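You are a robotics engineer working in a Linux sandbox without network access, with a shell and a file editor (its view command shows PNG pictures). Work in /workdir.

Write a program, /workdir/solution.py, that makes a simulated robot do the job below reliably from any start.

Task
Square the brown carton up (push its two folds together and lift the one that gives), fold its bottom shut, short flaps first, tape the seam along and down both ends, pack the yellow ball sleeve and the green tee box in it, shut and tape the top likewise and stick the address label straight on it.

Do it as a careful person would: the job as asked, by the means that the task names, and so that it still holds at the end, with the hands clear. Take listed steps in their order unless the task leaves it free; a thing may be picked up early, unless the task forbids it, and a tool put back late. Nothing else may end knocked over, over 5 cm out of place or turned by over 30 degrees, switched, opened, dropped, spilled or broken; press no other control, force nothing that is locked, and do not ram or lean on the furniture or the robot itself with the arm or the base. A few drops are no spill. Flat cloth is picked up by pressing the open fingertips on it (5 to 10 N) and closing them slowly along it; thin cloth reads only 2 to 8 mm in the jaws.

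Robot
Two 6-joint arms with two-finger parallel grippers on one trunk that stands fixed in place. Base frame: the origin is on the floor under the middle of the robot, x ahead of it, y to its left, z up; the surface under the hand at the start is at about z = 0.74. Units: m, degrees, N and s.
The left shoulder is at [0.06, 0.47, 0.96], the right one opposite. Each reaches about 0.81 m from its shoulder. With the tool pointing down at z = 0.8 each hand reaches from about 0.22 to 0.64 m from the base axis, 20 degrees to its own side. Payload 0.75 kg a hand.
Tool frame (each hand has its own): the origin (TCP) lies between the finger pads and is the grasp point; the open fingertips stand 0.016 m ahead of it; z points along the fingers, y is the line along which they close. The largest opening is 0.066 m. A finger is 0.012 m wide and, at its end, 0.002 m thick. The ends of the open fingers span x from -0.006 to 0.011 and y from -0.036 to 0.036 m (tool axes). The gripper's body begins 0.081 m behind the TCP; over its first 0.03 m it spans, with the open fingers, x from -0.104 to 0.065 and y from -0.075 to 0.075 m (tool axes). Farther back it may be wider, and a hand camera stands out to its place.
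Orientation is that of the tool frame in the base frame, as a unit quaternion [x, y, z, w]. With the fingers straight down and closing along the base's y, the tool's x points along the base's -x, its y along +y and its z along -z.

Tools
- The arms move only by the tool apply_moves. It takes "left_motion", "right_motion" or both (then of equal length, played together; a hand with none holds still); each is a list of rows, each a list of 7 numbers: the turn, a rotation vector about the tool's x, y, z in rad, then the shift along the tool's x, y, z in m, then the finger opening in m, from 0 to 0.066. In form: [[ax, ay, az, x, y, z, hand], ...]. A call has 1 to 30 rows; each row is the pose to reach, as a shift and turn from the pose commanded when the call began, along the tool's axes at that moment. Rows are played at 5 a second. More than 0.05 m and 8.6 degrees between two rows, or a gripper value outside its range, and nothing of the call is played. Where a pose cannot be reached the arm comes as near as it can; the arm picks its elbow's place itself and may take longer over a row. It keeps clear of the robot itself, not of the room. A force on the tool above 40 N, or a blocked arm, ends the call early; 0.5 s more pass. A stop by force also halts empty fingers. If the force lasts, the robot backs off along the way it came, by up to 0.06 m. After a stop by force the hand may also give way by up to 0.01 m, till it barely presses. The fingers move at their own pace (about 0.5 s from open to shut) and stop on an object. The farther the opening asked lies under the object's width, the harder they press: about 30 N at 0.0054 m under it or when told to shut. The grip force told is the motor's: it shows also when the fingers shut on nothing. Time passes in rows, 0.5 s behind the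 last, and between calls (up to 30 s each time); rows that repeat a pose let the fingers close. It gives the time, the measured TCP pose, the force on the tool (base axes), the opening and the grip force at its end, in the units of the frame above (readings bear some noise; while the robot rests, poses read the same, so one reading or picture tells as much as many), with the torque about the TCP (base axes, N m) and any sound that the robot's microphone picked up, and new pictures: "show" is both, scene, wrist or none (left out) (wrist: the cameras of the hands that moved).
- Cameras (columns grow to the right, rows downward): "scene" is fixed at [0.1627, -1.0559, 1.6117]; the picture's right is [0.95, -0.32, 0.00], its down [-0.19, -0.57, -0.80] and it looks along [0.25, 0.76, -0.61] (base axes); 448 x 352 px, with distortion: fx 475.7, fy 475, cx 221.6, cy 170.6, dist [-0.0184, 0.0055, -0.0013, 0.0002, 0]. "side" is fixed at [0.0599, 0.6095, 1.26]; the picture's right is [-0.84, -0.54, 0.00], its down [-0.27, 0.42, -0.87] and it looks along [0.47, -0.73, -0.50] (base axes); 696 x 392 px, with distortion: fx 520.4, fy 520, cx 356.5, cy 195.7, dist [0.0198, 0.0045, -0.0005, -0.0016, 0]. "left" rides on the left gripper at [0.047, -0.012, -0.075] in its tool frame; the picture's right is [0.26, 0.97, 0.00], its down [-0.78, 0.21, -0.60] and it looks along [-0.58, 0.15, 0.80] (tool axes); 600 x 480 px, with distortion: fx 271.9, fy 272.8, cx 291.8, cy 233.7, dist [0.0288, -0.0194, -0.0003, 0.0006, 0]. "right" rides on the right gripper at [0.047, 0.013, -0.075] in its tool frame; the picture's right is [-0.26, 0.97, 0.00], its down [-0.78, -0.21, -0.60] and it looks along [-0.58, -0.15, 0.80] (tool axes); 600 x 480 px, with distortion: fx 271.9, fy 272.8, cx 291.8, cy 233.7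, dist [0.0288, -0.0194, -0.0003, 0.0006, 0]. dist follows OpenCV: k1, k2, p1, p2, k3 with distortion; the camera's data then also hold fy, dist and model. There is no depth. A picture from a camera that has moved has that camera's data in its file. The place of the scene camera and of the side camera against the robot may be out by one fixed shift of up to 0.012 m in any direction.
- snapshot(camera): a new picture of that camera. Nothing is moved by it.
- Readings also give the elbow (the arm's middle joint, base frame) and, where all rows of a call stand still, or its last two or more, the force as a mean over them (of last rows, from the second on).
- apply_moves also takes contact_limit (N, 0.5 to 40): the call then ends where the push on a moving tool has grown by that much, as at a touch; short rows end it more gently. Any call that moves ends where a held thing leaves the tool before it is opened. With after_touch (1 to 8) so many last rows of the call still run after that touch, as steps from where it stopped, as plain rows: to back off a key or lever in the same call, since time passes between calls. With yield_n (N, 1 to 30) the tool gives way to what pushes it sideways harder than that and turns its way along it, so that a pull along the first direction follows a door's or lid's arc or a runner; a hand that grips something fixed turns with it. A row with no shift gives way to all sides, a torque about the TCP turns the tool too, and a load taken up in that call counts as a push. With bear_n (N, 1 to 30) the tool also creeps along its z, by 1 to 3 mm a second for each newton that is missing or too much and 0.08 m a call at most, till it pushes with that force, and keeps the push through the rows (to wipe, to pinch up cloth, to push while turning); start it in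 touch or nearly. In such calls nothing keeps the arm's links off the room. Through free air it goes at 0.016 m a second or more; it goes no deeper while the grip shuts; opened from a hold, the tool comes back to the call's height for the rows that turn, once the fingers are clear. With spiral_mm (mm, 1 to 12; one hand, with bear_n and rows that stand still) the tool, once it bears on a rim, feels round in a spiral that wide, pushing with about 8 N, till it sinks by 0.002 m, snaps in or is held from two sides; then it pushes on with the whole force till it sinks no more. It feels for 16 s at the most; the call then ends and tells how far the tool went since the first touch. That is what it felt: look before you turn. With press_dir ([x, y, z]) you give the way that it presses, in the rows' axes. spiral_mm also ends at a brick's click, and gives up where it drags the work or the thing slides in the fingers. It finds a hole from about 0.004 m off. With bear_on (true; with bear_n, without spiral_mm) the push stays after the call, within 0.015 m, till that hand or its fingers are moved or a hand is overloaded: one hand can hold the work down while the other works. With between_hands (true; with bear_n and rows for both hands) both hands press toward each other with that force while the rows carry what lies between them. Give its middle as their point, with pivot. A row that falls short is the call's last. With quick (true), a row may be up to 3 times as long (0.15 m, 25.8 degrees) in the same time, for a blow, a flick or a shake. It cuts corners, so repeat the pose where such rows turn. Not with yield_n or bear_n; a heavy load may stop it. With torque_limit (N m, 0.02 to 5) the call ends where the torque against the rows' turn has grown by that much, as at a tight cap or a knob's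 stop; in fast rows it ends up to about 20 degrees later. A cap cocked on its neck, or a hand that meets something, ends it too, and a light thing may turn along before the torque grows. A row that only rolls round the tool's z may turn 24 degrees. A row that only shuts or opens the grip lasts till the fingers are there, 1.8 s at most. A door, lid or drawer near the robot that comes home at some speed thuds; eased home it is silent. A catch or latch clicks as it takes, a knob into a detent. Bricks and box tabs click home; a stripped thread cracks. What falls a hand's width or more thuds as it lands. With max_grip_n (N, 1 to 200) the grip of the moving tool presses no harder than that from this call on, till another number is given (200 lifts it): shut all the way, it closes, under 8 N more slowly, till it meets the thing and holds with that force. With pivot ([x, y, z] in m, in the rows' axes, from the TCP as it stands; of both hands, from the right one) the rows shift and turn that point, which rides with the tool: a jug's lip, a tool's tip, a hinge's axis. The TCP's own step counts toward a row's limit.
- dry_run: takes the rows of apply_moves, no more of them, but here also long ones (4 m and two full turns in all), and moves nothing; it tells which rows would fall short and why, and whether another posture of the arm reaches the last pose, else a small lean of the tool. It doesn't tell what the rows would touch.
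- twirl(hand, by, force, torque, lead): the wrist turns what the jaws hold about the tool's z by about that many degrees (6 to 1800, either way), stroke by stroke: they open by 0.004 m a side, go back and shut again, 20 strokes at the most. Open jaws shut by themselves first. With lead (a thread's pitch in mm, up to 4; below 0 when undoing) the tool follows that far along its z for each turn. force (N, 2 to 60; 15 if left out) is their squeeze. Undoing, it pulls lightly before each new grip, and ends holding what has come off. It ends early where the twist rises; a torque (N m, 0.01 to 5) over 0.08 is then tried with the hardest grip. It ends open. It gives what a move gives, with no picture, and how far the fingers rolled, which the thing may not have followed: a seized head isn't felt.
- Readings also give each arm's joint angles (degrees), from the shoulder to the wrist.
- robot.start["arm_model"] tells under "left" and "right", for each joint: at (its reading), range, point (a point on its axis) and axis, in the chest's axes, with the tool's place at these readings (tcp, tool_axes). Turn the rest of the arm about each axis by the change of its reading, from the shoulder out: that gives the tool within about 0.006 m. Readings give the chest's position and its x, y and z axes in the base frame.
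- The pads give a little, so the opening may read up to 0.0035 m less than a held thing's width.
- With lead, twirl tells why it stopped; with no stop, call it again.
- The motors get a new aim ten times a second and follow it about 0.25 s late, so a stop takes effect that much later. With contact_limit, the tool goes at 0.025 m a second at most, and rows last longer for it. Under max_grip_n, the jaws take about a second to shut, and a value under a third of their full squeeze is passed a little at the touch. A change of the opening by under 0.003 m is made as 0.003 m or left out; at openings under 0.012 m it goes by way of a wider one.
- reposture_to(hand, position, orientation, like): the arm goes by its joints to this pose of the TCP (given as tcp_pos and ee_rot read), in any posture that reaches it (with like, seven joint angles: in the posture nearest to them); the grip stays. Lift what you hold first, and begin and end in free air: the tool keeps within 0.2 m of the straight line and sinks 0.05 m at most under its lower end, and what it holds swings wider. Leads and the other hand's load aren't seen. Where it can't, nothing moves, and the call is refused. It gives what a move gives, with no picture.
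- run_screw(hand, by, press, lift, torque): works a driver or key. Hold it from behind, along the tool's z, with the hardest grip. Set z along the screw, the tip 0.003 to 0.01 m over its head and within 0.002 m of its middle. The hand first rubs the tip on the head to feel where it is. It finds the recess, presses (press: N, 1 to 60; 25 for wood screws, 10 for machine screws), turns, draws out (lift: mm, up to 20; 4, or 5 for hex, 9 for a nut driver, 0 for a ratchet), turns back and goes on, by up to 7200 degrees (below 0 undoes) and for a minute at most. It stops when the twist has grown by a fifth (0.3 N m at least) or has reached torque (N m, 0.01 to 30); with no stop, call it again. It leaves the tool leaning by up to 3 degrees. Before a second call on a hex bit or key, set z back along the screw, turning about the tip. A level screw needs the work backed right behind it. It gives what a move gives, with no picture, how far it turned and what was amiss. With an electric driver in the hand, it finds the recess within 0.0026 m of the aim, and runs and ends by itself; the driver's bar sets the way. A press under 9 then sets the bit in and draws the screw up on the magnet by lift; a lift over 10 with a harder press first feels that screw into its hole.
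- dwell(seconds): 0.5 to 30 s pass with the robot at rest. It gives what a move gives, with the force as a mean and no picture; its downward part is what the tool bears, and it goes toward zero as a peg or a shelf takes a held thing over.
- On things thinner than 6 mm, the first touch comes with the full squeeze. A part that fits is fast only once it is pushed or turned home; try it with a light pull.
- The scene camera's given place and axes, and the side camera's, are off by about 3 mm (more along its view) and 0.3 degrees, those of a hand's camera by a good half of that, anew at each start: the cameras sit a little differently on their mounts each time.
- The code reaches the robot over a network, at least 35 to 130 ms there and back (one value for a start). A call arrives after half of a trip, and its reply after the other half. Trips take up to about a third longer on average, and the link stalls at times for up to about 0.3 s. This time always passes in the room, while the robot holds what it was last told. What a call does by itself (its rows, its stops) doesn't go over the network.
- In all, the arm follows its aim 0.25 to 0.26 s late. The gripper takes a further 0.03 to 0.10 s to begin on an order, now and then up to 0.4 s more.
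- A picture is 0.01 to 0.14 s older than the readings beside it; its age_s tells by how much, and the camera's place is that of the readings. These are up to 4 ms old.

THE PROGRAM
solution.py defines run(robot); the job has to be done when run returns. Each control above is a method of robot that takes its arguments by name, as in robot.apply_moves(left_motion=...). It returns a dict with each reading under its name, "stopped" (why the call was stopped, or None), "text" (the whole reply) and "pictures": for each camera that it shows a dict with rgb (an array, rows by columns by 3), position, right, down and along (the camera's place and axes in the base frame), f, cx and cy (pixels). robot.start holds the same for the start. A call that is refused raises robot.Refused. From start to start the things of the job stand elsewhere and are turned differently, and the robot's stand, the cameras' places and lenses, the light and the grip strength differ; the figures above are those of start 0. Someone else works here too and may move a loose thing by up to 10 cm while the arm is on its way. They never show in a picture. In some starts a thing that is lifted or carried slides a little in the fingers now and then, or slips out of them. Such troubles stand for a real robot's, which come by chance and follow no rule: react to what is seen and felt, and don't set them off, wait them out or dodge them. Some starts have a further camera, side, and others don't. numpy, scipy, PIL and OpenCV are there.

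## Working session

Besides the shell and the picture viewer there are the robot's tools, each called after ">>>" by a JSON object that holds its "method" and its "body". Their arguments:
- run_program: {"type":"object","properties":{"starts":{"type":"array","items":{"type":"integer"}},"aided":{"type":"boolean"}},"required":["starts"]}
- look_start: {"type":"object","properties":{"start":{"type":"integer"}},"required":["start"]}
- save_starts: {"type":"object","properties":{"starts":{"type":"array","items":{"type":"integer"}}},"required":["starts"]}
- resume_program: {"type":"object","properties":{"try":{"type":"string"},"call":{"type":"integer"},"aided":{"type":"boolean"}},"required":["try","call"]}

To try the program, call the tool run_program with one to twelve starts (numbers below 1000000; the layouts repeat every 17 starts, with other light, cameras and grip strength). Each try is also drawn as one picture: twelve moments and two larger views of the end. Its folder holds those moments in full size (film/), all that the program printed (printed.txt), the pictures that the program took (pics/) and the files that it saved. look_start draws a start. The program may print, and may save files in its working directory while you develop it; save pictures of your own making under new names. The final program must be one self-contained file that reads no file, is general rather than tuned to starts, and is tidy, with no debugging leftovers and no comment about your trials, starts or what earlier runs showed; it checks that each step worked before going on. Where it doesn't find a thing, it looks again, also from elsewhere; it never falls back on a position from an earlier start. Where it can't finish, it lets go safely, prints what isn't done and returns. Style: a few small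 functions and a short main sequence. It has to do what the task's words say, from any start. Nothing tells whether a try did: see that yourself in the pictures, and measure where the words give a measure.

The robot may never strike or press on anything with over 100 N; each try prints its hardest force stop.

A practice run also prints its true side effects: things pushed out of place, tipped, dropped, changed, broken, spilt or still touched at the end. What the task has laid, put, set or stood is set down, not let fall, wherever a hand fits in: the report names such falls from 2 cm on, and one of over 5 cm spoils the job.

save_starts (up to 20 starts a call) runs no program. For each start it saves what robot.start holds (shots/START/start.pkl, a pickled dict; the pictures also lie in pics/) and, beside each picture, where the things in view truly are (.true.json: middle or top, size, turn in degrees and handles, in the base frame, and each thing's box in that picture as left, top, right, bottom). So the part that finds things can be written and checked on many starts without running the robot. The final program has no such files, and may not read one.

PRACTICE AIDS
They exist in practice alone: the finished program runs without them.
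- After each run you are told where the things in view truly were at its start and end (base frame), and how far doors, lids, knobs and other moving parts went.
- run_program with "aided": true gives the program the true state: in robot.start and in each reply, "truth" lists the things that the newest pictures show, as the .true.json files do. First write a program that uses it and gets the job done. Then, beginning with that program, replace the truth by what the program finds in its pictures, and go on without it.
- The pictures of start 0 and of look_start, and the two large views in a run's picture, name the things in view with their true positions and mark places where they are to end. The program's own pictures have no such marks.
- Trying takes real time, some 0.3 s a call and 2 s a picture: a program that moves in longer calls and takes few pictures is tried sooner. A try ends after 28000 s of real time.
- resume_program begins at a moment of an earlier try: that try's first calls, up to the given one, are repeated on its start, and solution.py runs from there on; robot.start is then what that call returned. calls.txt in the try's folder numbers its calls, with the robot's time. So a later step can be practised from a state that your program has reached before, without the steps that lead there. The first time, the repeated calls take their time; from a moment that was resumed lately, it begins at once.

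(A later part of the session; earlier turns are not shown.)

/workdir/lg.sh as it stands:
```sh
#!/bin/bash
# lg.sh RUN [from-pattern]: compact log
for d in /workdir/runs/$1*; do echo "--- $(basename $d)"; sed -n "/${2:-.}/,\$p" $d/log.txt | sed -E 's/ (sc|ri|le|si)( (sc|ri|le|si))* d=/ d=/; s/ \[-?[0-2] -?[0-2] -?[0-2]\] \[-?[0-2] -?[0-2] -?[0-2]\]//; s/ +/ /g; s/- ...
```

```bash
cd /workdir/new; sed -n 470,900p e_steps.py; cat f_main.py
```

```text
    arm.move(hand(WALL - 0.003, 0.004, 8), hand(WALL, 0.026, 4), step=0.005)


def roll_along(rig, carton):
    """Roll the tape on along the seam to beyond its middle, and cut it."""
    arm, hand = rig.right, partial(rolling, rig)
    rig.locate(carton, rig.gun)
    arm.move(hand(WALL + 0.024, 0.024), hand(WALL + 0.024, 0.016), step=0.005)
    offset = arm.press(-9 * Z, hand(WALL + 0.024, ROLLER_RADIUS))
    arm.move(moved(hand(TAPE_END, ROLLER_RADIUS), offset), step=0.008)
    arm.push = np.zeros(3)
    arm.move(hand(TAPE_END, 0.04), hand(TAPE_END, 0.11, -25), step=0.01)
    rig.locate(carton, rig.gun)


ON_SEAM = grid(np.arange(-0.1, 0.015, 0.005), (-0.01, 0.01), TOP + 0.001)
ON_WALL = np.array([[-LENGTH / 2 - CARD - 0.001, y, TOP - down] for y in (-0.01, 0.01) for down in np.arange(0.005, 0.04, 0.004)])


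def taped(rig, carton, points):
    return rig.redder(*at(carton.T, [points, points * [1, 4.5, 1]])) > 0.85


def tape_strip(rig, gun):
    """Lay a strip from the right wall to beyond the seam's middle, while the left hand holds the flaps down."""
    take_gun(rig, gun)
    rig.left.press(-16 * Z, rig.left.aim)
    roll_up(rig, rig.carton)
    roll_along(rig, rig.carton)
    put_down(rig.right, rig.right.origin)
    rig.right.watch(rig.carton)
    if not (taped(rig, rig.carton, ON_SEAM) and taped(rig, rig.carton, ON_WALL)):
        raise Failed("the tape has gaps")


def squeezing(way, hold, *grip):
    """A hand's path to a carton, along a way with it and off again; `hold` gives its pose on it at a step of the way."""
    stages = [(0, 0.05), (0, 0.015), *[(step, 0) for step in range(len(way))], (-1, 0.015), (-1, 0.05)]
    return [way[step] @ hold(step, *grip, off) for step, off in stages]


def squeezing_cost(rig, way, holds, grips, dislike):
    return sum(arm.choose(partial(squeezing, way(), hold), grips, rig.carton, arm.obstacles(rig.carton), dislike)[0]
               for arm, hold in zip(rig.arms, holds))


def squeeze(rig, carton, force, way, holds, grips, dislike):
    """Squeeze the carton between the hands and lead it along way()."""
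    chosen = [arm.begin(lambda *grip: squeezing(way(), hold, *grip), grips, carton, OPEN, boxes=arm.obstacles(carton), dislike=dislike)
              for arm, hold in zip(rig.arms, holds)]

    def hands(step, off):
        return [carton.T @ hold(step, *grip, off) for hold, grip in zip(holds, chosen)]

    rig.together(hands(0, 0.05), hands(0, 0.015), step=0.01)
    if strayed(rig, carton) > 0.015:
        raise Failed("the carton has moved")
    rig.together(hands(0, 0.004), step=0.01)
    for step, carton.T in [(0, carton.T), *enumerate(way())]:
        left, right = hands(step, 0)
        rig.right.push = force * unit((at(left, 0.016 * Z) - at(right, 0.016 * Z)) * [1, 1, 0])
        rig.left.push = -rig.right.push
        rig.together((left, right), step=0.012, turn=4)
    rig.left.push = rig.right.push = np.zeros(3)
    rig.together(hands(-1, 0.015), step=0.003)
    rig.together(hands(-1, 0.05), step=0.01)


def at_corner(out, _, roll, lean, k, off):
    """The open fingertips astride one of the carton's upright edges; `out` is the level way out of that corner."""
    R = rot(out, roll) @ axes(tilt(-out, 90 - lean), y=k * np.cross(Z, out))
    inward = OPEN / 2 * np.cos(np.radians(roll)) - 0.007 * np.sin(np.radians(lean))
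    corner = np.sign(out) * [LENGTH / 2 + CARD, WIDTH / 2 + CARD, 0] + (HEIGHT / 2 - 0.016 - OPEN / 2 * abs(R[2, 1])) * Z
    return tool(corner + (min(off, 0.015) - inward) * out + max(off - 0.015, 0) * Z, R[:, 2], y=R[:, 1])


def turn(rig, carton):
    """Give the shut carton half a turn on the bench, in two strokes, each time by two opposite corners."""
    grips, goal = list(product(range(-45, 46, 15), (35, 50, 62, 72), (1, -1))), carton.placed(swung(rig.bench, rot(Z, 180))).T
    stops = [moved(swung(goal, rot(Z, -rest)), shift) for rest in (70, 90) for shift in grid((0, -0.025, -0.05), (-0.03, 0, 0.03), 0)]

    def dislike(roll, lean, k):
        return abs(roll) / 200 + abs(lean - 45) / 100

    def way(start, end):
        return [blend(start, end, s) for s in np.linspace(0, 1, 5)]

    def holds(start, end):
        out = max(map(heading, (45, 135, 225, 315)), key=lambda corner: blend(start, end, 0.5)[1, :3] @ corner)
        return partial(at_corner, out), partial(at_corner, -out)

    def cost(*stroke):
        return brushing(rig, *stroke) + squeezing_cost(rig, partial(way, *stroke), holds(*stroke), grips, dislike)

    for _ in range(4):
        if angle(carton.T, goal) < 12:
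            return
        stop = goal if angle(carton.T, goal) < 110 else min(
            stops, key=lambda T: cost(carton.T, T) + cost(T, goal) + lacking(T[0, 3] - rig.near_edge - 0.04, 0.04))
        squeeze(rig, carton, 6, lambda: way(carton.T, stop), holds(carton.T, stop), grips, dislike)
        seek(rig, carton, rig.arms)
    raise Failed("the carton does not turn")


def hold_shut(rig, carton):
    press_flaps(rig, carton, on_flaps(rig, carton, ((0, 0.05), (0, 0.003)))[1])


def tape(rig, carton):
    """Tape the seam in two halves, with a half turn of the carton between them."""
    carton.spread = RACKING
    attempt(tape_strip, rig, rig.gun, arms=[rig.right])
    rig.left.lift_off()
    rig.left.watch(carton)
    attempt(turn, rig, carton)
    carton.T = carton.T @ pose(R=rot(Z, 180))
    attempt(hold_shut, rig, carton)
    attempt(tape_strip, rig, rig.gun, arms=[rig.right])
    rig.left.lift_off()


def flipping(carton, place):
    """How to squeeze the carton so as to turn it over about its seam: the way, the holds, the grips and their dislike."""
    turns = np.linspace(0, 180, 7)
    leans = 11 * np.cos(np.radians(np.r_[0, turns, 180]))

    def way():
        over = [swung(place, rot(Y, a)) for a in turns]
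        return [carton.T, *[moved(T, 0.195 * Z) for T in over], moved(over[-1], (TOP - 0.002) * Z)]

    def on_wall(side, step, roll, k, off):
        tip = np.array([0, -CARD - off - 0.007 * abs(np.sin(np.radians(leans[step]))), 0])
        return carton.wall(side) @ pose(-0.008 * Z, rot(Y, roll)) @ tool(tip, rot(X, -leans[step]) @ Y, y=k * X)

    holds = partial(on_wall, 0), partial(on_wall, 1)
    return way, holds, list(product(range(-30, 31, 10), (1, -1))), lambda roll, k: abs(roll) / 60


def flip(rig, carton):
    unturned = carton.placed(carton.T)
    squeeze(rig, carton, 10, *flipping(carton, rig.bench))
    carton.become(carton.placed(rig.bench, skew=90.0, upper=np.zeros(4), lower=np.full(4, 90.0), spread=FLAPPING * (np.arange(11) != 6)))
    seek(rig, carton, rig.arms)
    if taped(rig, unturned.placed(carton.T), ON_SEAM):
        carton.become(unturned.placed(carton.T))
        raise Failed("the taped side is still up")


# ---------------------------------------------------------------- the goods

def picking(thing, along, lean, turn_by, depth=0.016):
    """The path to one of the goods, with the jaws over its long sides."""
    (_, half), = thing.bright
    tip = np.array([along * (half[0] - 0.016), 0, half[2] - depth])
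    return from_above(thing.T @ pose(R=rot(Z, turn_by)) @ tool(tip, tilt(X, lean), x=-X))


def pick(arm, thing, grips):
    """Take one of the goods by the best of these grips, and lift it."""
    above, taken = picking(thing, *arm.begin(partial(picking, thing), grips, thing, OPEN,
                                             dislike=lambda along, lean, *_: abs(lean) / 200 + abs(along) / 2))
    across = 2 * thing.bright[0][1][1]
    arm.grasp(taken, 15, across - 0.006, across + 0.002)
    arm.take(thing)
    arm.move(above, step=0.015)


def unfit(rig, thing, T):
    """How badly this place suits one of the goods while the carton is worked on."""
    boxes = carried(T, thing.parts())
    (x, y, _), reach = corners(boxes).T, np.linalg.norm((T[:3, 3] - SHOULDER["left"])[:2])
    return (lacking(gap(boxes, rig.work_room), 0.02) ** 0.5 + 2 * lacking(gap(boxes, rig.boxes(thing)), 0.04)
            + lacking(gap(boxes, carton_room(rig.packing_place)), 0.08)
            + lacking(min(x.min() - rig.near_edge, rig.left_end - y.max()), 0.012)
            + lacking(min(0.62 - reach, reach - 0.34), 0.05) ** 0.5)


PARKING = list(product((-0.5, 0, 0.5), range(-45, 46, 15), (0, 180), (0.02,)))


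def effort(arm, thing, grips=PARKING):
    return arm.choose(partial(picking, thing), grips, thing)[0]


def park(rig, thing):
    """Move one of the goods out of the way; where the left hand cannot reach it, the right one passes it on."""
    places = [(pose(p, rot(Z, a)),) for a in range(0, 360, 45)
              for p in grid(np.arange(0.25, 0.64, 0.03), np.arange(-0.02, 0.5, 0.03), thing.T[2, 3])]
    for arm in rig.arms[::-1] if effort(rig.left, thing) > effort(rig.right, thing) + 2 else [rig.left]:
        if unfit(rig, thing, thing.T) > 0.3:
            pick(arm, thing, PARKING)
            _, place, _ = arm.choose(lambda T: from_above(T @ inv(arm.in_hand)), places,
                                     dislike=lambda T: 4 * unfit(rig, thing, T) + np.abs(T[:2, 3] - [0.5, 0.4]) @ [1, 3])
            put_down(arm, *place or [arm.origin])
            rig.locate(thing)
            if arm is rig.right:
                arm.watch(rig.carton)
    if unfit(rig, thing, thing.T) > 1.5:
        raise Failed(f"the {thing.name} is still in the way")


def is_in(carton, thing):
    return np.all(np.abs(at(inv(carton.T), thing.T[:3, 3])) < np.array([LENGTH, WIDTH, HEIGHT]) / 2)


def pack(rig, thing, along, roll, incline):
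    """Lay one of the goods across the carton's floor. The hand only fits in leaning, with its fingers near the far wall."""
    arm, carton, floor = rig.left, rig.carton, 0.0055 - HEIGHT / 2

    def inside(x, height, yaw=0.0, rolled=0.0):
        R = rot(Z, yaw) @ rot(Y, -rolled)
        return carton.T @ tool(rot(Z, yaw) @ [0, -0.052, 0] + [x, 0, floor + height], R @ tilt(-Y, 32), x=R @ Y)

    def path(yaw):
        return [inside(0, 0.25, yaw), inside(0, 0.175, yaw), inside(0, 0.165), inside(along, 0.1, 0, roll), inside(along, 0.05, 0, roll)]

    def above_floor():
        return at(inv(carton.T), corners(thing.boxes()))[:, 2].min() - floor

    if is_in(carton, thing):
        return
    grips = [(1, 32 - incline, a) for a in (0, 180)]
    if effort(arm, thing, grips) > 3:
        park(rig, thing)
    pick(arm, thing, grips)
    yaw, = arm.begin(path, [(50,), (-50,)], carton)
    if strayed(rig, thing) > 0.012:
        raise Failed(f"the {thing.name} has slid in the fingers")
    arm.move(*path(yaw), step=0.015)
    for limit in (7, 12):
        if above_floor() > 0.008:
            arm.shift(-(above_floor() + 0.005) * Z, contact_limit=limit)
    arm.leave(pose(thing.T[:3, 3], axes(Z, x=thing.T[:3, 0])), carton.T[2, 3] + floor)
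    arm.jaws(arm.width + 0.011)
    arm.move(inside(along, 0.1, 0, roll), inside(0, 0.15), backed(inside(0, 0.15), 0.08), step=0.015)
    rig.locate(thing, carton, reach=(0.04, 0.03, 0.4))
    if not is_in(carton, thing):
        raise Failed(f"the {thing.name} is not in the carton")


def fill(rig, carton):
    attempt(hold, rig, carton, rig.left, rig.packing_place)
    rig.left.let_go()
    attempt(pack, rig, rig.sleeve, 0.039, 9, 3)
    attempt(pack, rig, rig.tees, -0.023, 0, 12)
    rig.things = [carton, rig.feeder, rig.gun]


# ---------------------------------------------------------------- the label

def on_label(sway, k):
    """The tool's pose in the label's frame, with the jaws over the label's free end."""
    R = rot(Y, 15) @ rot(Z, -sway)
    return tool(np.array([0.015 - LABEL[0] / 2, 0.018 * np.sin(np.radians(sway)), 0]), R @ X, y=k * R @ Z)


def label_place(carton, arm):
    """On the near long flap, with the label's free end toward the hand that lays it."""
    return carton.T @ pose([0, 0.039, TOP], rot(Z, 90 - 90 * SIGN[arm.side]))


def peeling(feeder, *grip):
    T = feeder.T @ on_label(*grip)
    return [backed(T, 0.05), T, *[moved(T, feeder.T[:3, :3] @ by) for by in ([-0.003, 0, 0.015], [-0.023, 0, 0.045], [-0.05, 0, 0.1])]]


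def laying(place, grip, height, ahead=0.0):
    """The tool's pose while it lowers the label to a place, far end first."""
    held = (0.015 - LABEL[0] / 2) * X
    return place @ pose(held + [ahead, 0, height], rot(Y, 8)) @ pose(-held) @ on_label(*grip)


def plan_label(rig, feeder):
    """The hand and the grip that best serve to peel and to lay the label, and where the carton is out of their way."""
    carton = rig.carton.placed(rig.bench)

    def to_peel(arm, grip, *things):
        with supposing(rig, things=[feeder, rig.gun, *things]):
            return arm.choose(partial(peeling, feeder), [grip], feeder, rig.furniture + rig.boxes(), margin=0.02)[0]

    def to_lay(arm, grip):
        path = [laying(label_place(carton, arm), grip, height) for height in (0.09, 0.005)]
        return arm.choose(lambda: path, work=rig.carton, boxes=rig.furniture + feeder.boxes() + carton.boxes())[0]

    def aside(place):
        return (to_peel(arm, grip, carton.placed(place)) + distance(place, carton.T)
                + lacking(gap(carton.placed(place).boxes(), rig.boxes(rig.carton)), 0.03))

    arm, grip = min([(arm, (-SIGN[arm.side] * sway, k)) for arm in rig.arms for sway in (-10, 0, 10, 20) for k in (1, -1)],
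                    key=lambda way: to_peel(*way) + to_lay(*way))
    return arm, grip, min([moved(carton.T, -SIGN[arm.side] * y * Y) for y in np.arange(0, -0.34, -0.02)], key=aside)


def peel(rig, feeder, arm, grip):
    arm.begin(partial(peeling, feeder), [grip], feeder, 0.024)
    _, taken, *peeled = peeling(feeder, *grip)
    arm.grasp(taken, 200, -1, 0.003)
    arm.take(Thing("label", WHITE, feeder.bright).placed(feeder.T, floor=None))
    arm.move(*peeled, step=0.005)
    return arm.held


def lay(rig, carton, arm, grip):
    """Lower the label on to its place, allowing for how it is seen to hang in the jaws."""
    label = arm.held
    if not label:
        raise Failed("the label is lost")
    arm.begin(lambda: [laying(label_place(carton, arm), grip, height) for height in (0.09, 0.005)], work=carton)
    arm.move(laying(label_place(carton, arm), grip, 0.045))
    label.T = label.T @ pose(-0.007 * Z, rot(Y, 9))
    with suppress(Failed):
        rig.locate(label, carton, reach=(0.025, 0.025, 0.2))
    place = label_place(carton, arm)
    off = inv(place) @ label.T
    aimed = place @ inv(pose(off[:3, 3] * [1, 1, 0], rot(Z, bearing(off[:, 0]))))
    arm.move(laying(aimed, grip, 0.045), laying(aimed, grip, 0.025, 0.004), laying(aimed, grip, 0.005), step=0.005)
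    arm.leave(place, place[2, 3])


def press_on(rig, label, arm):
    """Hold the label's far half down while the other hand lets go, and press it on from end to end."""
    other, along = arm.other, label.T[:3, 0]

    def pad(x, lean, k):
        return label.T @ tool(np.array([x, 0, 0.003]), tilt(-X, lean), y=k * Y)

    option = arm.begin(lambda *option: from_above(pad(0.03, *option), pad(0, *option)), product((25, 35), (1, -1)), rig.carton,
                       0.028, look=False)
    offset = arm.press(-6 * Z, pad(0.03, *option))
    with suppress(Failed):
        other.move(*[moved(other.aim, 0.004 * Z)] * 2, grip=0.008)
    other.move(moved(other.aim, -0.03 * along), step=0.004, grip=0.008)
    other.shift(0.05 * (Z - along))
    other.watch(rig.carton)
    for x in np.linspace(0.04, -0.04, 7):
        arm.push = np.zeros(3)
        arm.move(moved(arm.aim, 0.006 * Z), moved(pad(x, *option), offset + 0.006 * Z))
        arm.push = -8 * Z
        arm.move(*[moved(pad(x, *option), offset)] * 2)
    arm.lift_off()
    arm.watch(rig.carton)


def label_carton(rig, carton):
    arm, grip, aside = plan_label(rig, rig.feeder)
    attempt(slide, rig, carton, aside, arm.other)
    arm.other.watch(carton)
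    label = attempt(peel, rig, rig.feeder, arm, grip)
    attempt(slide, rig, carton, rig.bench, arm.other, arms=[arm.other])
    arm.other.watch(carton)
    attempt(lay, rig, carton, arm, grip, arms=[arm.other])
    press_on(rig, label, arm.other)
    rig.locate(label, carton)
    if abs(label.T[:3, 0] @ carton.T[:3, 1]) > np.sin(np.radians(8)):
        raise Failed("the label lies askew")


# ---------------------------------------------------------------- where to work

def turning_room(place):
    return [(place @ pose(0.13 * Z, rot(Z, a)), np.array([0.127, 0.034, 0.13])) for a in range(0, 180, 30)]


def carton_room(place):
    return carried(place, [block([-0.108, -0.078, 0], [0.108, 0.078, 0.18])])


def best_place(rig, fixed, room, wish, weights, labour=lambda place: 0):
    """The place near the wished one where the standing carton has its room(place), stays on the table and is easy to work on."""
    def cost(place):
        return (lacking(gap(room(place), fixed), 0.025) + lacking(place[0, 3] - rig.near_edge - 0.07, 0.035)
                + np.abs(place[:2, 3] - wish) @ weights)

    places = [standing(*wish + shift[:2]) for shift in grid(np.arange(-0.12, 0.1, 0.01), np.arange(-0.1, 0.04, 0.01))]
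    return min(sorted(places, key=cost)[:36], key=lambda place: cost(place) + labour(place))


def flipping_cost(rig, place):
    """What it takes to turn the carton over here, also if it should stand a little farther out."""
    carton = rig.carton.placed(moved(place, 0.006 * X), skew=90.0, upper=np.full(4, 90.0))
    return squeezing_cost(rig, *flipping(carton, moved(place, 0.006 * X)))


def squaring_room(rig, flat):
    """What the flat carton sweeps on its way to where it lies, and what it sweeps as it is squared there."""
    way = [pose(blend(rig.carton.T, flat.T, drawn)[:3, 3], blend(rig.carton.T, flat.T, swung_by)[:3, :3])
           for drawn, swung_by in ((0.3, 0), (0.6, 0.3), (1, 0.5))]
    return ([box for T in way for box in flat.placed(T).boxes()],
            [box for skew in (flat.skew, 90, 135) for box in flat.skewed(skew).boxes()])


def squaring_cost(rig, fixed, place):
    flat = rig.carton.placed(place)
    cost = sum(lacking(gap(boxes, fixed), 0.02) for boxes in squaring_room(rig, flat))
    cost += lacking(min(at(place, [x, 0, 0.04])[0] for x in (-0.2, 0.2)) - rig.near_edge, 0.02)
    cost += angle(place, rig.carton.T) / 100 + distance(place, rig.bench)
    for arm, skew, path, options in (
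            (rig.left, 45, lambda k: [at_low_fold(flat, 0.012, 0, 0, k)], [(-1,), (1,)]),
            (rig.left, 90, lambda: [on_upper_wall(flat, 90, "left")], [()]),
            (rig.right, 90, lambda: [at_high_fold(flat, skew, 0.012) for skew in (0, 45, 90)], [()]),
            (rig.right, 135, lambda: [on_upper_wall(flat, skew, "right") for skew in (80, 135)], [()]),
            (rig.right, 80, partial(carrying, flat.skewed(80), rig.bench), CARRYING[:10])):
        if cost > 4:
            return np.inf
        cost += arm.choose(path, options, boxes=fixed + flat.skewed(skew).boxes(), margin=0.02)[0]
    return cost


def plan_places(rig):
    """Choose where the carton is folded and taped, packed, and squared, and what room all that takes."""
    fixed = rig.furniture[1:] + rig.feeder.boxes() + rig.gun.boxes()
    rig.gun_place = rig.gun.T
    places = [pose(p, rot(Z, a) @ axes(-X, x=Y)) for a in range(-20, 41, 10)
              for p in grid(np.arange(0.32, 0.52, 0.02), np.arange(-0.32, -0.09, 0.025))]
    with supposing(rig, things=[rig.feeder, rig.gun]):
        rig.bench = best_place(rig, fixed, turning_room, np.array([0.41, -0.04]), (2, 4), partial(flipping_cost, rig))
        rig.squaring_place = min(places, key=partial(squaring_cost, rig, fixed))
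    rig.packing_place = best_place(rig, fixed, carton_room, np.array([rig.bench[0, 3], 0.03]), (2, 12))
    flat = rig.carton.placed(rig.squaring_place)
    rig.work_room = (turning_room(rig.bench) + carton_room(rig.packing_place) + sum(squaring_room(rig, flat), [])
                     + carried(rig.bench, [block([0, -0.06, 0], [0.32, 0.06, 0.1])])
                     + carried(flat.T @ flat.wall(2), [block([-0.25, 0, -0.06], [0, 0.1, 0.06])]))


def clear_bench(rig, _):
    plan_places(rig)
    for thing in sorted((rig.sleeve, rig.tees), key=partial(effort, rig.left)):
        attempt(park, rig, thing)
    rig.left.watch(rig.carton)


# ---------------------------------------------------------------- the job

JOB = [("clear the bench", clear_bench),
       ("square the carton", partial(attempt, square)),
       ("stand it up", partial(attempt, stand_up)),
       ("shut its bottom", shut),
       ("tape its bottom", tape),
       ("turn it over", partial(attempt, flip)),
       ("pack it", fill),
       ("shut its top", shut),
       ("tape its top", tape),
       ("stick the label on", label_carton)]


def find_things(rig):
    for _ in range(2):
        with suppress(Failed):
            return look_round(rig)
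    look_round(rig)


def run(robot):
    rig, done = Rig(robot), 0
    try:
        find_things(rig)
        for _, step in JOB:
            step(rig, rig.carton)
            done += 1
    except (Failed, robot.Refused) as why:
        print(f"Stopped, as {why}. Not done: {', '.join(what for what, _ in JOB[done:])}.")
        for arm in rig.arms:
            withdraw(arm)
```

```bash
cd /workdir/new; cat a_geom.py; cat h.py | sed -n 1,214p | head -220; cat mk.py
```

```text
"""Set up a flat carton, pack it, tape it and label it, with two arms and their cameras.

Lengths are in metres and angles in degrees, but joint angles and rotation vectors are in radians.
A pose is a 4 x 4 matrix in the base frame. A box is a pair of a pose and three half sizes.
"""
import copy
from contextlib import contextmanager, suppress
from functools import partial
from itertools import combinations, product

import cv2
import numpy as np
from scipy.spatial.transform import Rotation

X, Y, Z = np.eye(3)
TABLE = 0.74
RANDOM = np.random.default_rng(0)


class Failed(Exception):
    """A step that did not work out."""


@contextmanager
def supposing(owner, **changes):
    """Plan for a while as if these attributes had other values."""
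    before = {name: getattr(owner, name) for name in changes}
    vars(owner).update(changes)
    yield
    vars(owner).update(before)


# ---------------------------------------------------------------- geometry

def unit(v):
    return np.asarray(v, float) / np.linalg.norm(v, axis=-1, keepdims=True)


def turned(rotation_vector):
    return cv2.Rodrigues(np.asarray(rotation_vector, float))[0]


def rot(axis, degrees):
    return turned(unit(axis) * np.radians(degrees))


def rotvec(R):
    return Rotation.from_matrix(R[:3, :3]).as_rotvec()


def heading(degrees):
    return rot(Z, degrees) @ X


def bearing(v):
    return np.degrees(np.arctan2(v[1], v[0]))


def tilt(toward, degrees):
    """Straight down, but leaning toward a level direction."""
    return unit(toward) * np.sin(np.radians(degrees)) - Z * np.cos(np.radians(degrees))


def axes(z, x=None, y=None):
    """The rotation with this z axis and, as nearly as may be, this x or y axis."""
    z = unit(z)
    y = unit(np.cross(z, x) if y is None else y - z * np.dot(y, z))
    return np.column_stack([np.cross(y, z), y, z])


def pose(position=(0, 0, 0), R=np.eye(3)):
    T = np.eye(4)
    T[:3, :3], T[:3, 3] = R, position
    return T


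def inv(T):
    return pose(-T[:3, :3].T @ T[:3, 3], T[:3, :3].T)


def at(T, points):
    return np.asarray(points, float) @ T[:3, :3].T + T[:3, 3]


def moved(T, shift):
    return pose(T[:3, 3] + shift, T[:3, :3])


def swung(T, R):
    return pose(T[:3, 3], R @ T[:3, :3])


def distance(A, B):
    return np.linalg.norm(A[:3, 3] - B[:3, 3])


def angle(A, B):
    return np.degrees(np.arccos(np.clip(((A[:3, :3] * B[:3, :3]).sum() - 1) / 2, -1, 1)))


def blend(A, B, share):
    return pose((1 - share) * A[:3, 3] + share * B[:3, 3], A[:3, :3] @ turned(share * rotvec(inv(A) @ B)))


def steps(A, goals, step, turn):
    """Poses that lead from A through the goals, at most this far apart."""
    out = []
    for B in goals:
        n = int(np.ceil(max(distance(A, B) / step, angle(A, B) / turn, 1)))
        out += [blend(A, B, (k + 1) / n) for k in range(n)]
        A = B
    return out


def block(corner, opposite):
    return pose((np.array(corner) + opposite) / 2), np.abs(np.array(opposite) - corner) / 2


def carried(T, boxes):
    return [(T @ B, half) for B, half in boxes]


def stacked(boxes):
    return [np.array(part) for part in zip(*boxes)]


def place(boxes, owner, local):
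    """Points in the boxes, each given by its box's index and by coordinates from -1 to 1."""
    T, half = stacked(boxes)
    return np.einsum("nij,nj->ni", T[owner, :3, :3], local * half[owner]) + T[owner, :3, 3]


def corners(boxes):
    signs = np.array(list(product((-1, 1), repeat=3)))
    return place(boxes, np.repeat(np.arange(len(boxes)), 8), np.tile(signs, (len(boxes), 1)))


def gap(these, those):
    """How far apart two lists of boxes are at least, up to 0.1; below 0 where they overlap."""
    if not those:
        return 0.1
    (A, half_a), (B, half_b) = stacked(these), stacked(those)
    between = np.einsum("aij,abi->abj", A[:, :3, :3], B[None, :, :3, 3] - A[:, None, :3, 3])
    outside = np.linalg.norm(np.maximum(np.abs(between) - half_a[:, None], 0), axis=2)
    a, b = np.nonzero(outside - np.linalg.norm(half_b, axis=1) < 0.1)
    R = np.einsum("nij,nik->nkj", A[a, :3, :3], B[b, :3, :3])
    ways = np.concatenate([np.broadcast_to(np.eye(3), R.shape), R, *[np.cross(e, R) for e in np.eye(3)]], 1)
    ways = ways / (np.linalg.norm(ways, axis=2, keepdims=True) + 1e-9)
    apart = (np.abs(ways @ between[a, b, :, None]) - np.abs(ways) @ half_a[a, :, None]
             - np.abs(ways @ R.transpose(0, 2, 1)) @ half_b[b, :, None])
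    return np.where(np.abs(ways).max(2) > 0.5, apart[..., 0], -1).max(1).min(initial=0.1)


def lacking(room, wanted):
    """A cost for having less room than is wanted."""
    return (max(wanted - room, 0) / wanted) ** 2


def first_hit(boxes, origin, rays):
    """How far along each ray the nearest of the boxes lies; inf where there is none."""
    nearest = np.full(len(rays), np.inf)
    for T, half in boxes:
        start, way = at(inv(T), origin), rays @ T[:3, :3] + 1e-12
        a, b = (-half - start) / way, (half - start) / way
        enter, leave = np.minimum(a, b).max(1), np.maximum(a, b).min(1)
        nearest = np.where((0 < enter) & (enter < leave), np.minimum(nearest, enter), nearest)
    return nearest


# ---------------------------------------------------------------- kinematics

SIDES = ("left", "right")
SIGN = {"left": -1.0, "right": 1.0}
SHOULDER = {"left": np.array([0.06, 0.47, 0.96]), "right": np.array([0.06, -0.47, 0.96])}
LOWEST, HIGHEST = np.radians([[-175, -104, 2, -175, -105, -175], [175, 70, 178, 175, 126, 175]])
HOME = np.radians([15, -5, 90, 0, 85, 0])
HAND, OPEN = 0.2, 0.066
PALM = [block([-0.022, -0.075, -0.072], [0.022, 0.075, -0.1]), block([0.022, -0.03, -0.073], [0.065, 0.03, -0.1]),
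        block([-0.115, -0.035, -0.09], [-0.04, 0.035, -0.137]), block([-0.03, -0.03, -0.1], [0.03, 0.03, -0.22])]


def tool(tip, z, x=None, y=None):
    """The tool pose that has its fingertips at this point."""
    R = axes(z, x, y)
    return pose(tip - 0.016 * R[:, 2], R)


def backed(T, by):
    return T @ pose(-by * Z)


class Chain:
    """An arm's geometry. `error` holds its joints' offsets, its base's shift and turn, and its links' excess lengths."""

    def __init__(self, side, error=np.zeros(14)):
        self.signs, self.offset = np.array([SIGN[side], 1, 1, SIGN[side], 1, SIGN[side]]), error[:6]
        self.base = pose(SHOULDER[side] + error[6:9], turned(error[9:12]))
        self.upper_arm, self.forearm = np.array([0.0595, 0, 0.3 + error[12]]), 0.3 + error[13]

    def shifted(self, by):
        other = copy.copy(self)
        other.base = moved(self.base, by)
        return other

    def places(self, q):
        """The elbow's place, the wrist's place and the tool's pose at these joint readings."""
        a = self.signs * (q + self.offset)
        R = self.base[:3, :3] @ turned(a[0] * Z) @ turned(a[1] * Y)
        elbow = self.base[:3, 3] + R @ self.upper_arm
        R = R @ turned(a[2] * Y)
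        wrist = elbow + self.forearm * R[:, 2]
        R = R @ turned(a[3] * Z) @ turned(a[4] * Y) @ turned(a[5] * Z)
        return elbow, wrist, pose(wrist + HAND * R[:, 2], R)

    def forward(self, q):
        return self.places(q)[2]

    def solutions(self, T):
        """All joint readings, with the elbow up, that give this tool pose."""
        T = inv(self.base) @ T
        reach, upper, fore = T[:3, 3] - HAND * T[:3, 2], np.linalg.norm(self.upper_arm), self.forearm
        cosine = (reach @ reach - upper ** 2 - fore ** 2) / (2 * upper * fore)
        if abs(cosine) > 1:
            return []
        bend, yaw, crook = np.arccos(cosine), np.arctan2(reach[1], reach[0]), np.arcsin(self.upper_arm[0] / upper)
        lift = np.arctan2(np.hypot(*reach[:2]), reach[2]) - np.arctan2(fore * np.sin(bend), upper + fore * cosine)
        M = (turned(yaw * Z) @ turned((lift + bend) * Y)).T @ T[:3, :3]
        both = [[yaw, lift - crook, bend + crook, np.arctan2(k * M[1, 2], k * M[0, 2]),
                 k * np.arccos(np.clip(M[2, 2], -1, 1)), np.arctan2(k * M[2, 1], -k * M[2, 0])] for k in (1, -1)]
        return [q for q in self.signs * both - self.offset if np.all(LOWEST <= q) and np.all(q <= HIGHEST)]

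    def follow(self, q, poses):
        """The joint readings that lead on from q through the poses, or None."""
        qs = [q]
        for T in poses:
            near = [q for q in self.solutions(T) if np.abs(q - qs[-1]).max() < 0.9]
            if not near:
                return None
            qs.append(near[0])
        return qs[1:]

    def postures(self, path):
        """The ways in which the arm can follow a path: how awkward each is, and its joint readings."""
        if not all(map(self.solutions, path)):
            return
        poses = steps(path[0], path, 0.025, 10)
        for qs in filter(None, [self.follow(first, poses) for first in self.solutions(path[0])]):
            room = np.minimum(qs - LOWEST, HIGHEST - qs).min(0) - [0, 0, 0.2, 0, 0, 0]
            tight = np.maximum(0.35 - np.r_[room, np.abs(qs)[:, 4].min()], 0)
            if room.min() > 0.1:
                yield 20 * tight @ tight + 0.03 * np.abs(qs)[:, [3, 5]].max(0).sum(), qs

    def lag(self, q, way, load, push):
        """How far each joint rests from its command: last moved that way, with a load in kg, pushing with a force."""
        def work(q):
            elbow, wrist, T = self.places(q)
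            weight = 9.8 * (1.1 * elbow[2] + 0.9 * wrist[2] + 0.9 * (T[2, 3] - 0.09 * T[2, 2]))
            return np.array([weight, T[:3, 3] @ (push + 9.8 * load * Z)])

        own, outer = (work(q) - [work(q + 1e-4 * u) for u in np.eye(6)]).T / 1e-4
        friction = [0.1, 0.12, 0.2, 0.22, 0.22, 0.2] + np.abs(own) * [0, 0.06, 0.055, 0, 0, 0]
        sag = own * [0, 0.106, 0.105, 0.5, 0.33, 0] + outer * [0.72, 0.17, 0.17, 0.55, 0.4, 0.5]
        return np.radians(sag - way * friction)


def travelled(a, b):
    """How far a part of the arm may move between two sets of joint angles."""
    return np.abs(b - a) @ [0.6, 0.6, 0.45, 0.22, 0.22, 0.15]


def fingers(width):
    sections = (0.01, 0.006, 0.016, -0.005), (0.018, 0.015, -0.005, -0.03), (0.026, 0.024, -0.03, -0.072)
    return [block([-x, k * width / 2, front], [x, k * (width / 2 + y), back])
            for k in (1, -1) for x, y, front, back in sections]


def limb(a, b):
    R = axes(b - a, y=np.cross(b - a, Z + 1e-3 * X))
    return pose((a + b) / 2, R), np.array([0.03, 0.03, np.linalg.norm(b - a) / 2 + 0.02])


# ================================================================ development harness
import base64, builtins, io, pickle, sys, time, traceback, zlib
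np.set_printoptions(suppress=True, linewidth=220)
H = type("H", (), dict(calls=0, point=0, skip=None, truth={}, rig=None, locs=[], shares=[], snaps=[], t0=time.process_time()))
LOG = open("log.txt", "w")
NAMES = {"carton": "brown carton", "ball sleeve": "yellow ball sleeve", "tee box": "green tee box", "tape gun": "red tape gun",
         "label feeder": "address label", "label": "address label"}


def print(*a):
    builtins.print(*a, file=LOG, flush=True)


def mm(v):
    return "[" + " ".join("%.0f" % (1000 * x) for x in np.ravel(v)) + "]"


def where(skip=()):
    f, out = sys._getframe(2), []
    while f and len(out) < 2:
        n = f.f_code.co_name
        if n not in skip and n[0] not in "<_" and n not in ("attempt", "run", "begin", "watch", "locate", "seek", "choose"): out.append(n)
        f = f.f_back
    return "/".join(out[::-1])


class Proxy:
    def __init__(self, robot):
        self.robot, self.start, self.Refused = robot, robot.start, robot.Refused

    def __getattr__(self, name):
        def _call(**k):
            try: reply = getattr(self.robot, name)(**k)
            except self.Refused as e:
                print("  #%d REFUSED" % H.calls, name, str(e)[:200]); raise
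            H.calls += 1
            if name == "snapshot": H.snaps.append(H.calls)
            for t in reply.get("truth") or []: H.truth[t["name"]] = dict(t, call=H.calls)
            if name != "snapshot":
                for line in reply["text"].splitlines():
                    if line.startswith("heard") and "rip" not in line or "out of reach" in line: print("  #%d" % H.calls, where(), line[:150])
                if reply.get("stopped"): print("  #%d STOP" % H.calls, where(("play", "move", "both", "shift", "jaws", "repose")), reply["stopped"][:110])
            return reply
        return _call


def live(rig):
    out = {"rig": rig, "left": rig.left, "right": rig.right}
    out.update({"cam_" + c.name: c for c in rig.cameras})
    out.update({n: getattr(rig, n) for n in ("carton", "sleeve", "tees", "feeder", "gun") if hasattr(rig, n)})
    return out


def dump(rig, extra=None):
    objs = live(rig); ids = {id(o): k for k, o in objs.items()}
    ids.update({id(v): "G" + k for k, v in globals().items() if isinstance(v, Colour) or isinstance(v, type) and v.__module__ == Rig.__module__})
    f = io.BytesIO(); p = pickle.Pickler(f); p.persistent_id = lambda o: ids.get(id(o))
    state = {k: {a: ({x: y for x, y in b.items() if x not in ("pictures", "truth")} if a == "last" else b) for a, b in vars(o).items() if a != "robot"} for k, o in objs.items()}
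    p.dump((state, extra))
    return zlib.compress(pickle.dumps(({k: type(o).__name__ for k, o in objs.items()}, f.getvalue())))


def restore(blob, objs=None):
    kinds, data = pickle.loads(zlib.decompress(blob))
    objs = objs or {k: object.__new__(globals()[c]) for k, c in kinds.items()}
    u = pickle.Unpickler(io.BytesIO(data)); u.persistent_load = lambda k: globals()[k[1:]] if k[0] == "G" else objs[k]
    state, extra = u.load()
    for k, v in state.items(): vars(objs[k]).update(v)
    for k, o in objs.items():
        if isinstance(o, Thing): o.vague = tape_gun().vague if k == "gun" else ()
    if not hasattr(objs["rig"], "gun_place") and "gun" in objs: objs["rig"].gun_place = objs["gun"].T
    return objs, extra


def checkpoint(name):
    """True if the step is to be skipped."""
    H.point += 1
    if H.skip is not None:
        if H.point < H.skip: return True
        H.skip = None; restore(RESUME, H.objs); H.rig.note(H.rig.robot.dwell(seconds=0.5)); patch(H.rig)
    elif not MOCK:
        H.rig.note(H.rig.robot.dwell(seconds=0.5))
    if not MOCK: open("state%02d.bin" % H.point, "wb").write(dump(H.rig, (H.point, H.calls, H.job, H.job_point)))
    print("== %d %s #%d t=%.0f cpu=%.0f" % (H.point, name, H.calls, H.rig.last["time"], time.process_time() - H.t0))
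    if H.point == STOP: raise KeyboardInterrupt


def flaps():
    g = lambda n: H.truth.get("brown carton " + n)
    a = lambda n: "%3.0f" % g(n)["now"] if g(n) and g(n)["call"] > H.calls - 5 else "  -"
    fl = {w: [a(f"{s} {w} flap").strip() for s in ("left", "right", "front", "back")] for w in ("bottom", "top")}
    return "w" + a("left wall").strip() + "".join(" %s %s" % (w[0], " ".join(v)) for w, v in fl.items() if set(v) - {"0", "-0", "1", "-1", "-", "2"})


def against(thing):
    t = H.truth.get(NAMES[thing.name])
    if not t or t["call"] < H.calls - 5: return ""
    if thing.name == "carton":
        off = min([at(thing.T @ thing.wall(s), [0, -CARD / 2, 0]) - t["centre"] for s in (2, 3)], key=np.linalg.norm)
        return "err %s %.0f %s" % (mm(off), (bearing(thing.T[:3, 0]) - t["yaw"] + 90) % 180 - 90, flaps())
    if thing.name == "tape gun" and not thing.floor:
        d = inv(thing.T)[:3, :3] @ unit(np.array(t["centre"]) - t["handles"][0])
        return "err %s dir %.0f %.0f grip %s %s" % (mm(thing.T[:3, 3] - t["centre"]), bearing(d) - 10.4, np.degrees(d[2]), mm(inv(H.rig.right.in_hand)[:3, 3]), inv(H.rig.right.in_hand)[:3, 2].round(2))
    return "err %s %.0f tilt %s" % (mm(thing.T[:3, 3] - t["centre"]), (bearing(thing.T[:3, 0]) - t["yaw"] - 90 * ("label" in thing.name) + 90) % 180 - 90, t["tilt"])


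def traced():
    _attempt, _locate, _refine, _choose, _begin, _press, _shows, _grasp = attempt, Rig.locate, refine, Arm.choose, Arm.begin, Arm.press, Rig.redder, Arm.grasp

    def _a(step, rig, thing, *more, **k):
        if not checkpoint(step.__name__ + " " + thing.name): return step(rig, thing, *more) if MOCK else _attempt(step, rig, thing, *more, **k)

    def _r(views, things, others, slack):
        out = _refine(views, things, others, slack); H.shares.append(round(float(out[2]), 2)); H.used = "".join(v.camera.name[:2] + " " for v in views)
        return out

    def _l(rig, *things, **k):
        H.shares, H.snaps, H.used, before, blob = [], [], "", [a.chain.base[:3, 3] for a in rig.arms], dump(rig, (things, k))
        try:
            d = _locate(rig, *things, **k)
        except Failed:
            print("  #%d LOST %s %s" % (H.calls, where(), things[0].name), H.shares, H.used, against(things[0])); raise
        finally:
            H.locs.append((H.calls, list(H.snaps), blob, dict(H.truth), {a: b for a, b in rig.last.items() if a not in ("pictures", "truth")})); pickle.dump(H.locs, open("locs.pkl", "wb"))
        c = things[0]
        print("  #%d see %s %s" % (H.calls, where(), c.name), *H.shares, H.used + "d=%.0f" % (d * 1000), *[mm(a.chain.base[:3, 3] - b) for a, b in zip(rig.arms, before)],
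              "%s %.0f" % (mm(c.T[:2, 3]), bearing(c.T[:3, 0])), "sk %.0f %s" % (c.skew, str(c.upper.round().astype(int)) * bool(np.abs(c.upper).max() > 3 and c.upper.min() < 90)) if c.name == "carton" else "", *[against(t) for t in things])
        return d

    def _c(arm, *a, **k):
        H.chosen = _choose(arm, *a, **k)
        if H.chosen[0] > 1.7 and sys._getframe(1).f_code.co_name == "begin" and sys._getframe(3).f_code.co_name != "watch": why(arm, *a, **k)
        return H.chosen

    def _b(arm, *a, **k):
        if H.skip is not None: return
        try: return _begin(arm, *a, **k)
        finally:
            c = H.chosen
            if sys._getframe(1).f_code.co_name != "watch" and (VERBOSE or c[0] > 1.1 + 0.7 * ("fill/pack" in where())): print("  %s %s cost %.2f" % (arm.side[0], where(), c[0]), c[1] if c[1] is None else np.round(c[1], 3).tolist(), c[2] is not None and np.degrees(c[2]).round().astype(int))

    def _p(arm, force, T):
        off = _press(arm, force, T)
        if not MOCK: print("  #%d press %s %s" % (H.calls, arm.side[0], where()), mm(off), np.round(H.rig.last[arm.side + "_wrist_force"]))
        return off

    def _s(rig, colour, points):
        v = _shows(rig, colour, points); print("  #%d shows %s %.2f" % (H.calls, where(), v)); return v

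    def _g(arm, *a):
        try: _grasp(arm, *a)
        finally:
            if not MOCK: print("  #%d grasp %s %s w=%.1f f=%.0f" % (H.calls, arm.side[0], where(("take_flap",)), arm.width * 1000, H.rig.last[arm.side + "_grip_force"]))

    _play = Rig.play
    Rig.play = lambda rig, *a, **k: None if H.skip is not None else _play(rig, *a, **k)
    globals().update(attempt=_a, refine=_r)
    Arm.choose, Arm.begin, Arm.press, Arm.grasp = _c, _b, _p, _g
    if not MOCK: Rig.locate, Rig.redder = _l, _s


def patch(rig):
    pass


RESUME, STOP, MOCK, VERBOSE, AT = None, None, False, True, None


def run(robot):
    traced(); first = 0
    if AT:
        H.objs, H.calls, H.job, H.job_point = restore(AT[1])[0], AT[0], 0, 0
        rig = H.rig = H.objs["rig"]; rig.robot = Proxy(robot); rig.note(rig.robot.dwell(seconds=0.5))
        try: job(rig)
        except Exception: print("FAILED #%d" % H.calls, "".join(traceback.format_exc().splitlines(True)[-1 if sys.exc_info()[0] is Failed else -7:]))
        return
    if RESUME:
        H.objs, (H.skip, H.calls, first, H.point) = restore(RESUME)
        rig = H.rig = H.objs["rig"]; rig.robot = Proxy(robot)
    else:
        rig = H.rig = Rig(Proxy(robot))
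    try:
        for a in rig.arms: a.taken = getattr(a, "taken", None)
        if not RESUME:
            find_things(rig)
            for t in H.truth.values(): t["call"] = H.calls
            print("edges %.3f %.3f" % (rig.near_edge, rig.left_end), "clutter", [mm(corners([b])[[0, -1]]) for b in rig.furniture[2:]], H.shares)
            for t in rig.things: print("  ", t.name, mm(t.T[:3, 3]), "%.0f" % bearing(t.T[:3, 0]), against(t)[:22])
        for H.job in range(first, len(JOB)):
            H.job_point, (what, step) = H.point, JOB[H.job]
            if not isinstance(step, partial): checkpoint(what); step(rig, rig.carton)
            else: attempt(*step.args, rig, rig.carton)
            if H.job == 0: print("places", mm(rig.bench[:2, 3]), mm(rig.packing_place[:2, 3]), mm(rig.squaring_place[:2, 3]), "%.0f" % bearing(rig.squaring_place[:3, 0]), *["%s %.0f" % (mm(t.T[:2, 3]), bearing(t.T[:3, 0])) for t in (rig.sleeve, rig.tees)])
        print("DONE #%d t=%.0f cpu=%.0f" % (H.calls, rig.last["time"], time.process_time() - H.t0))
    except KeyboardInterrupt:
        pass
    except Exception:
        print("FAILED #%d" % H.calls, "".join(traceback.format_exc().splitlines(True)[-1 if sys.exc_info()[0] is Failed else -7:]))
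    if not MOCK:
        for c in rig.cameras: rig.robot.snapshot(camera=c.name)
        print("end", flaps())


def why(arm, path, options=((),), work=None, boxes=None, **k):
    """What is in the way of each option."""
    rig = arm.rig; other = rig.arms[arm.side == "left"]
    named = [(t.name, t.boxes()) for t in rig.things if t is not arm.held] + [("furniture%d" % i, [b]) for i, b in enumerate(rig.furniture)] + [("other", other.body(other.goal) + other.front(other.goal))]
    ways = sorted([(c, i, o, qs) for i, o in enumerate(options) for c, qs in arm.chain.postures(path(*o))], key=lambda w: w[:2])
    print("   why: %d of %d options have postures" % (len({w[1] for w in ways}), len(list(options))))
    for c, i, o, qs in ways[:2]:
        body, front = [b for q in qs for b in arm.body(q)], [b for q in qs for b in arm.front(q)]
        print("   why: %.2f" % c, np.round(o, 3).tolist(), *["%s %s %.0f" % (part, n, 1000 * g) for part, bs in (("body", body), ("front", front)) for n, b in named if (g := gap(bs, b)) < 0.012])
"""mk.py [run_dir point] [stop=N] [extra.py ...]: builds solution.py with the harness, resuming at a checkpoint."""
import sys, subprocess, base64, re, glob
a = sys.argv[1:]; extra = [x for x in a if x.endswith('.py')]; stop = [x for x in a if x.startswith('stop=')]; a = [x for x in a if x not in extra + stop]
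tail = ''
if a and a[1].startswith('@'):
    import pickle
    d = glob.glob(f'/workdir/runs/{a[0]}*')[0]
    blob = next(l[2] for l in pickle.load(open(d + '/locs.pkl', 'rb')) if l[0] == int(a[1][1:]))
    tail += 'AT = %s, base64.b64decode(%r)\n' % (a[1][1:], base64.b64encode(blob).decode())
elif a:
    d = glob.glob(f'/workdir/runs/{a[0]}*')[0]
    tail += 'RESUME = base64.b64decode(%r)\n' % base64.b64encode(open(f'{d}/state{int(a[1]):02d}.bin', 'rb').read()).decode()
    print(d.replace('/workdir/', ''), [l for l in open(d + '/log.txt') if l.startswith(f'== {a[1]} ')])
if stop: tail += f'STOP = {stop[0][5:]}\n'
open('/tmp/tail.py', 'w').write(tail)
subprocess.run(['/workdir/new/build.sh', 'h.py', *extra, '/tmp/tail.py'])
```

```bash
cd /workdir; ./lg.sh 093_start43 '== square' | head -90
```

```text
--- 093_start43
```

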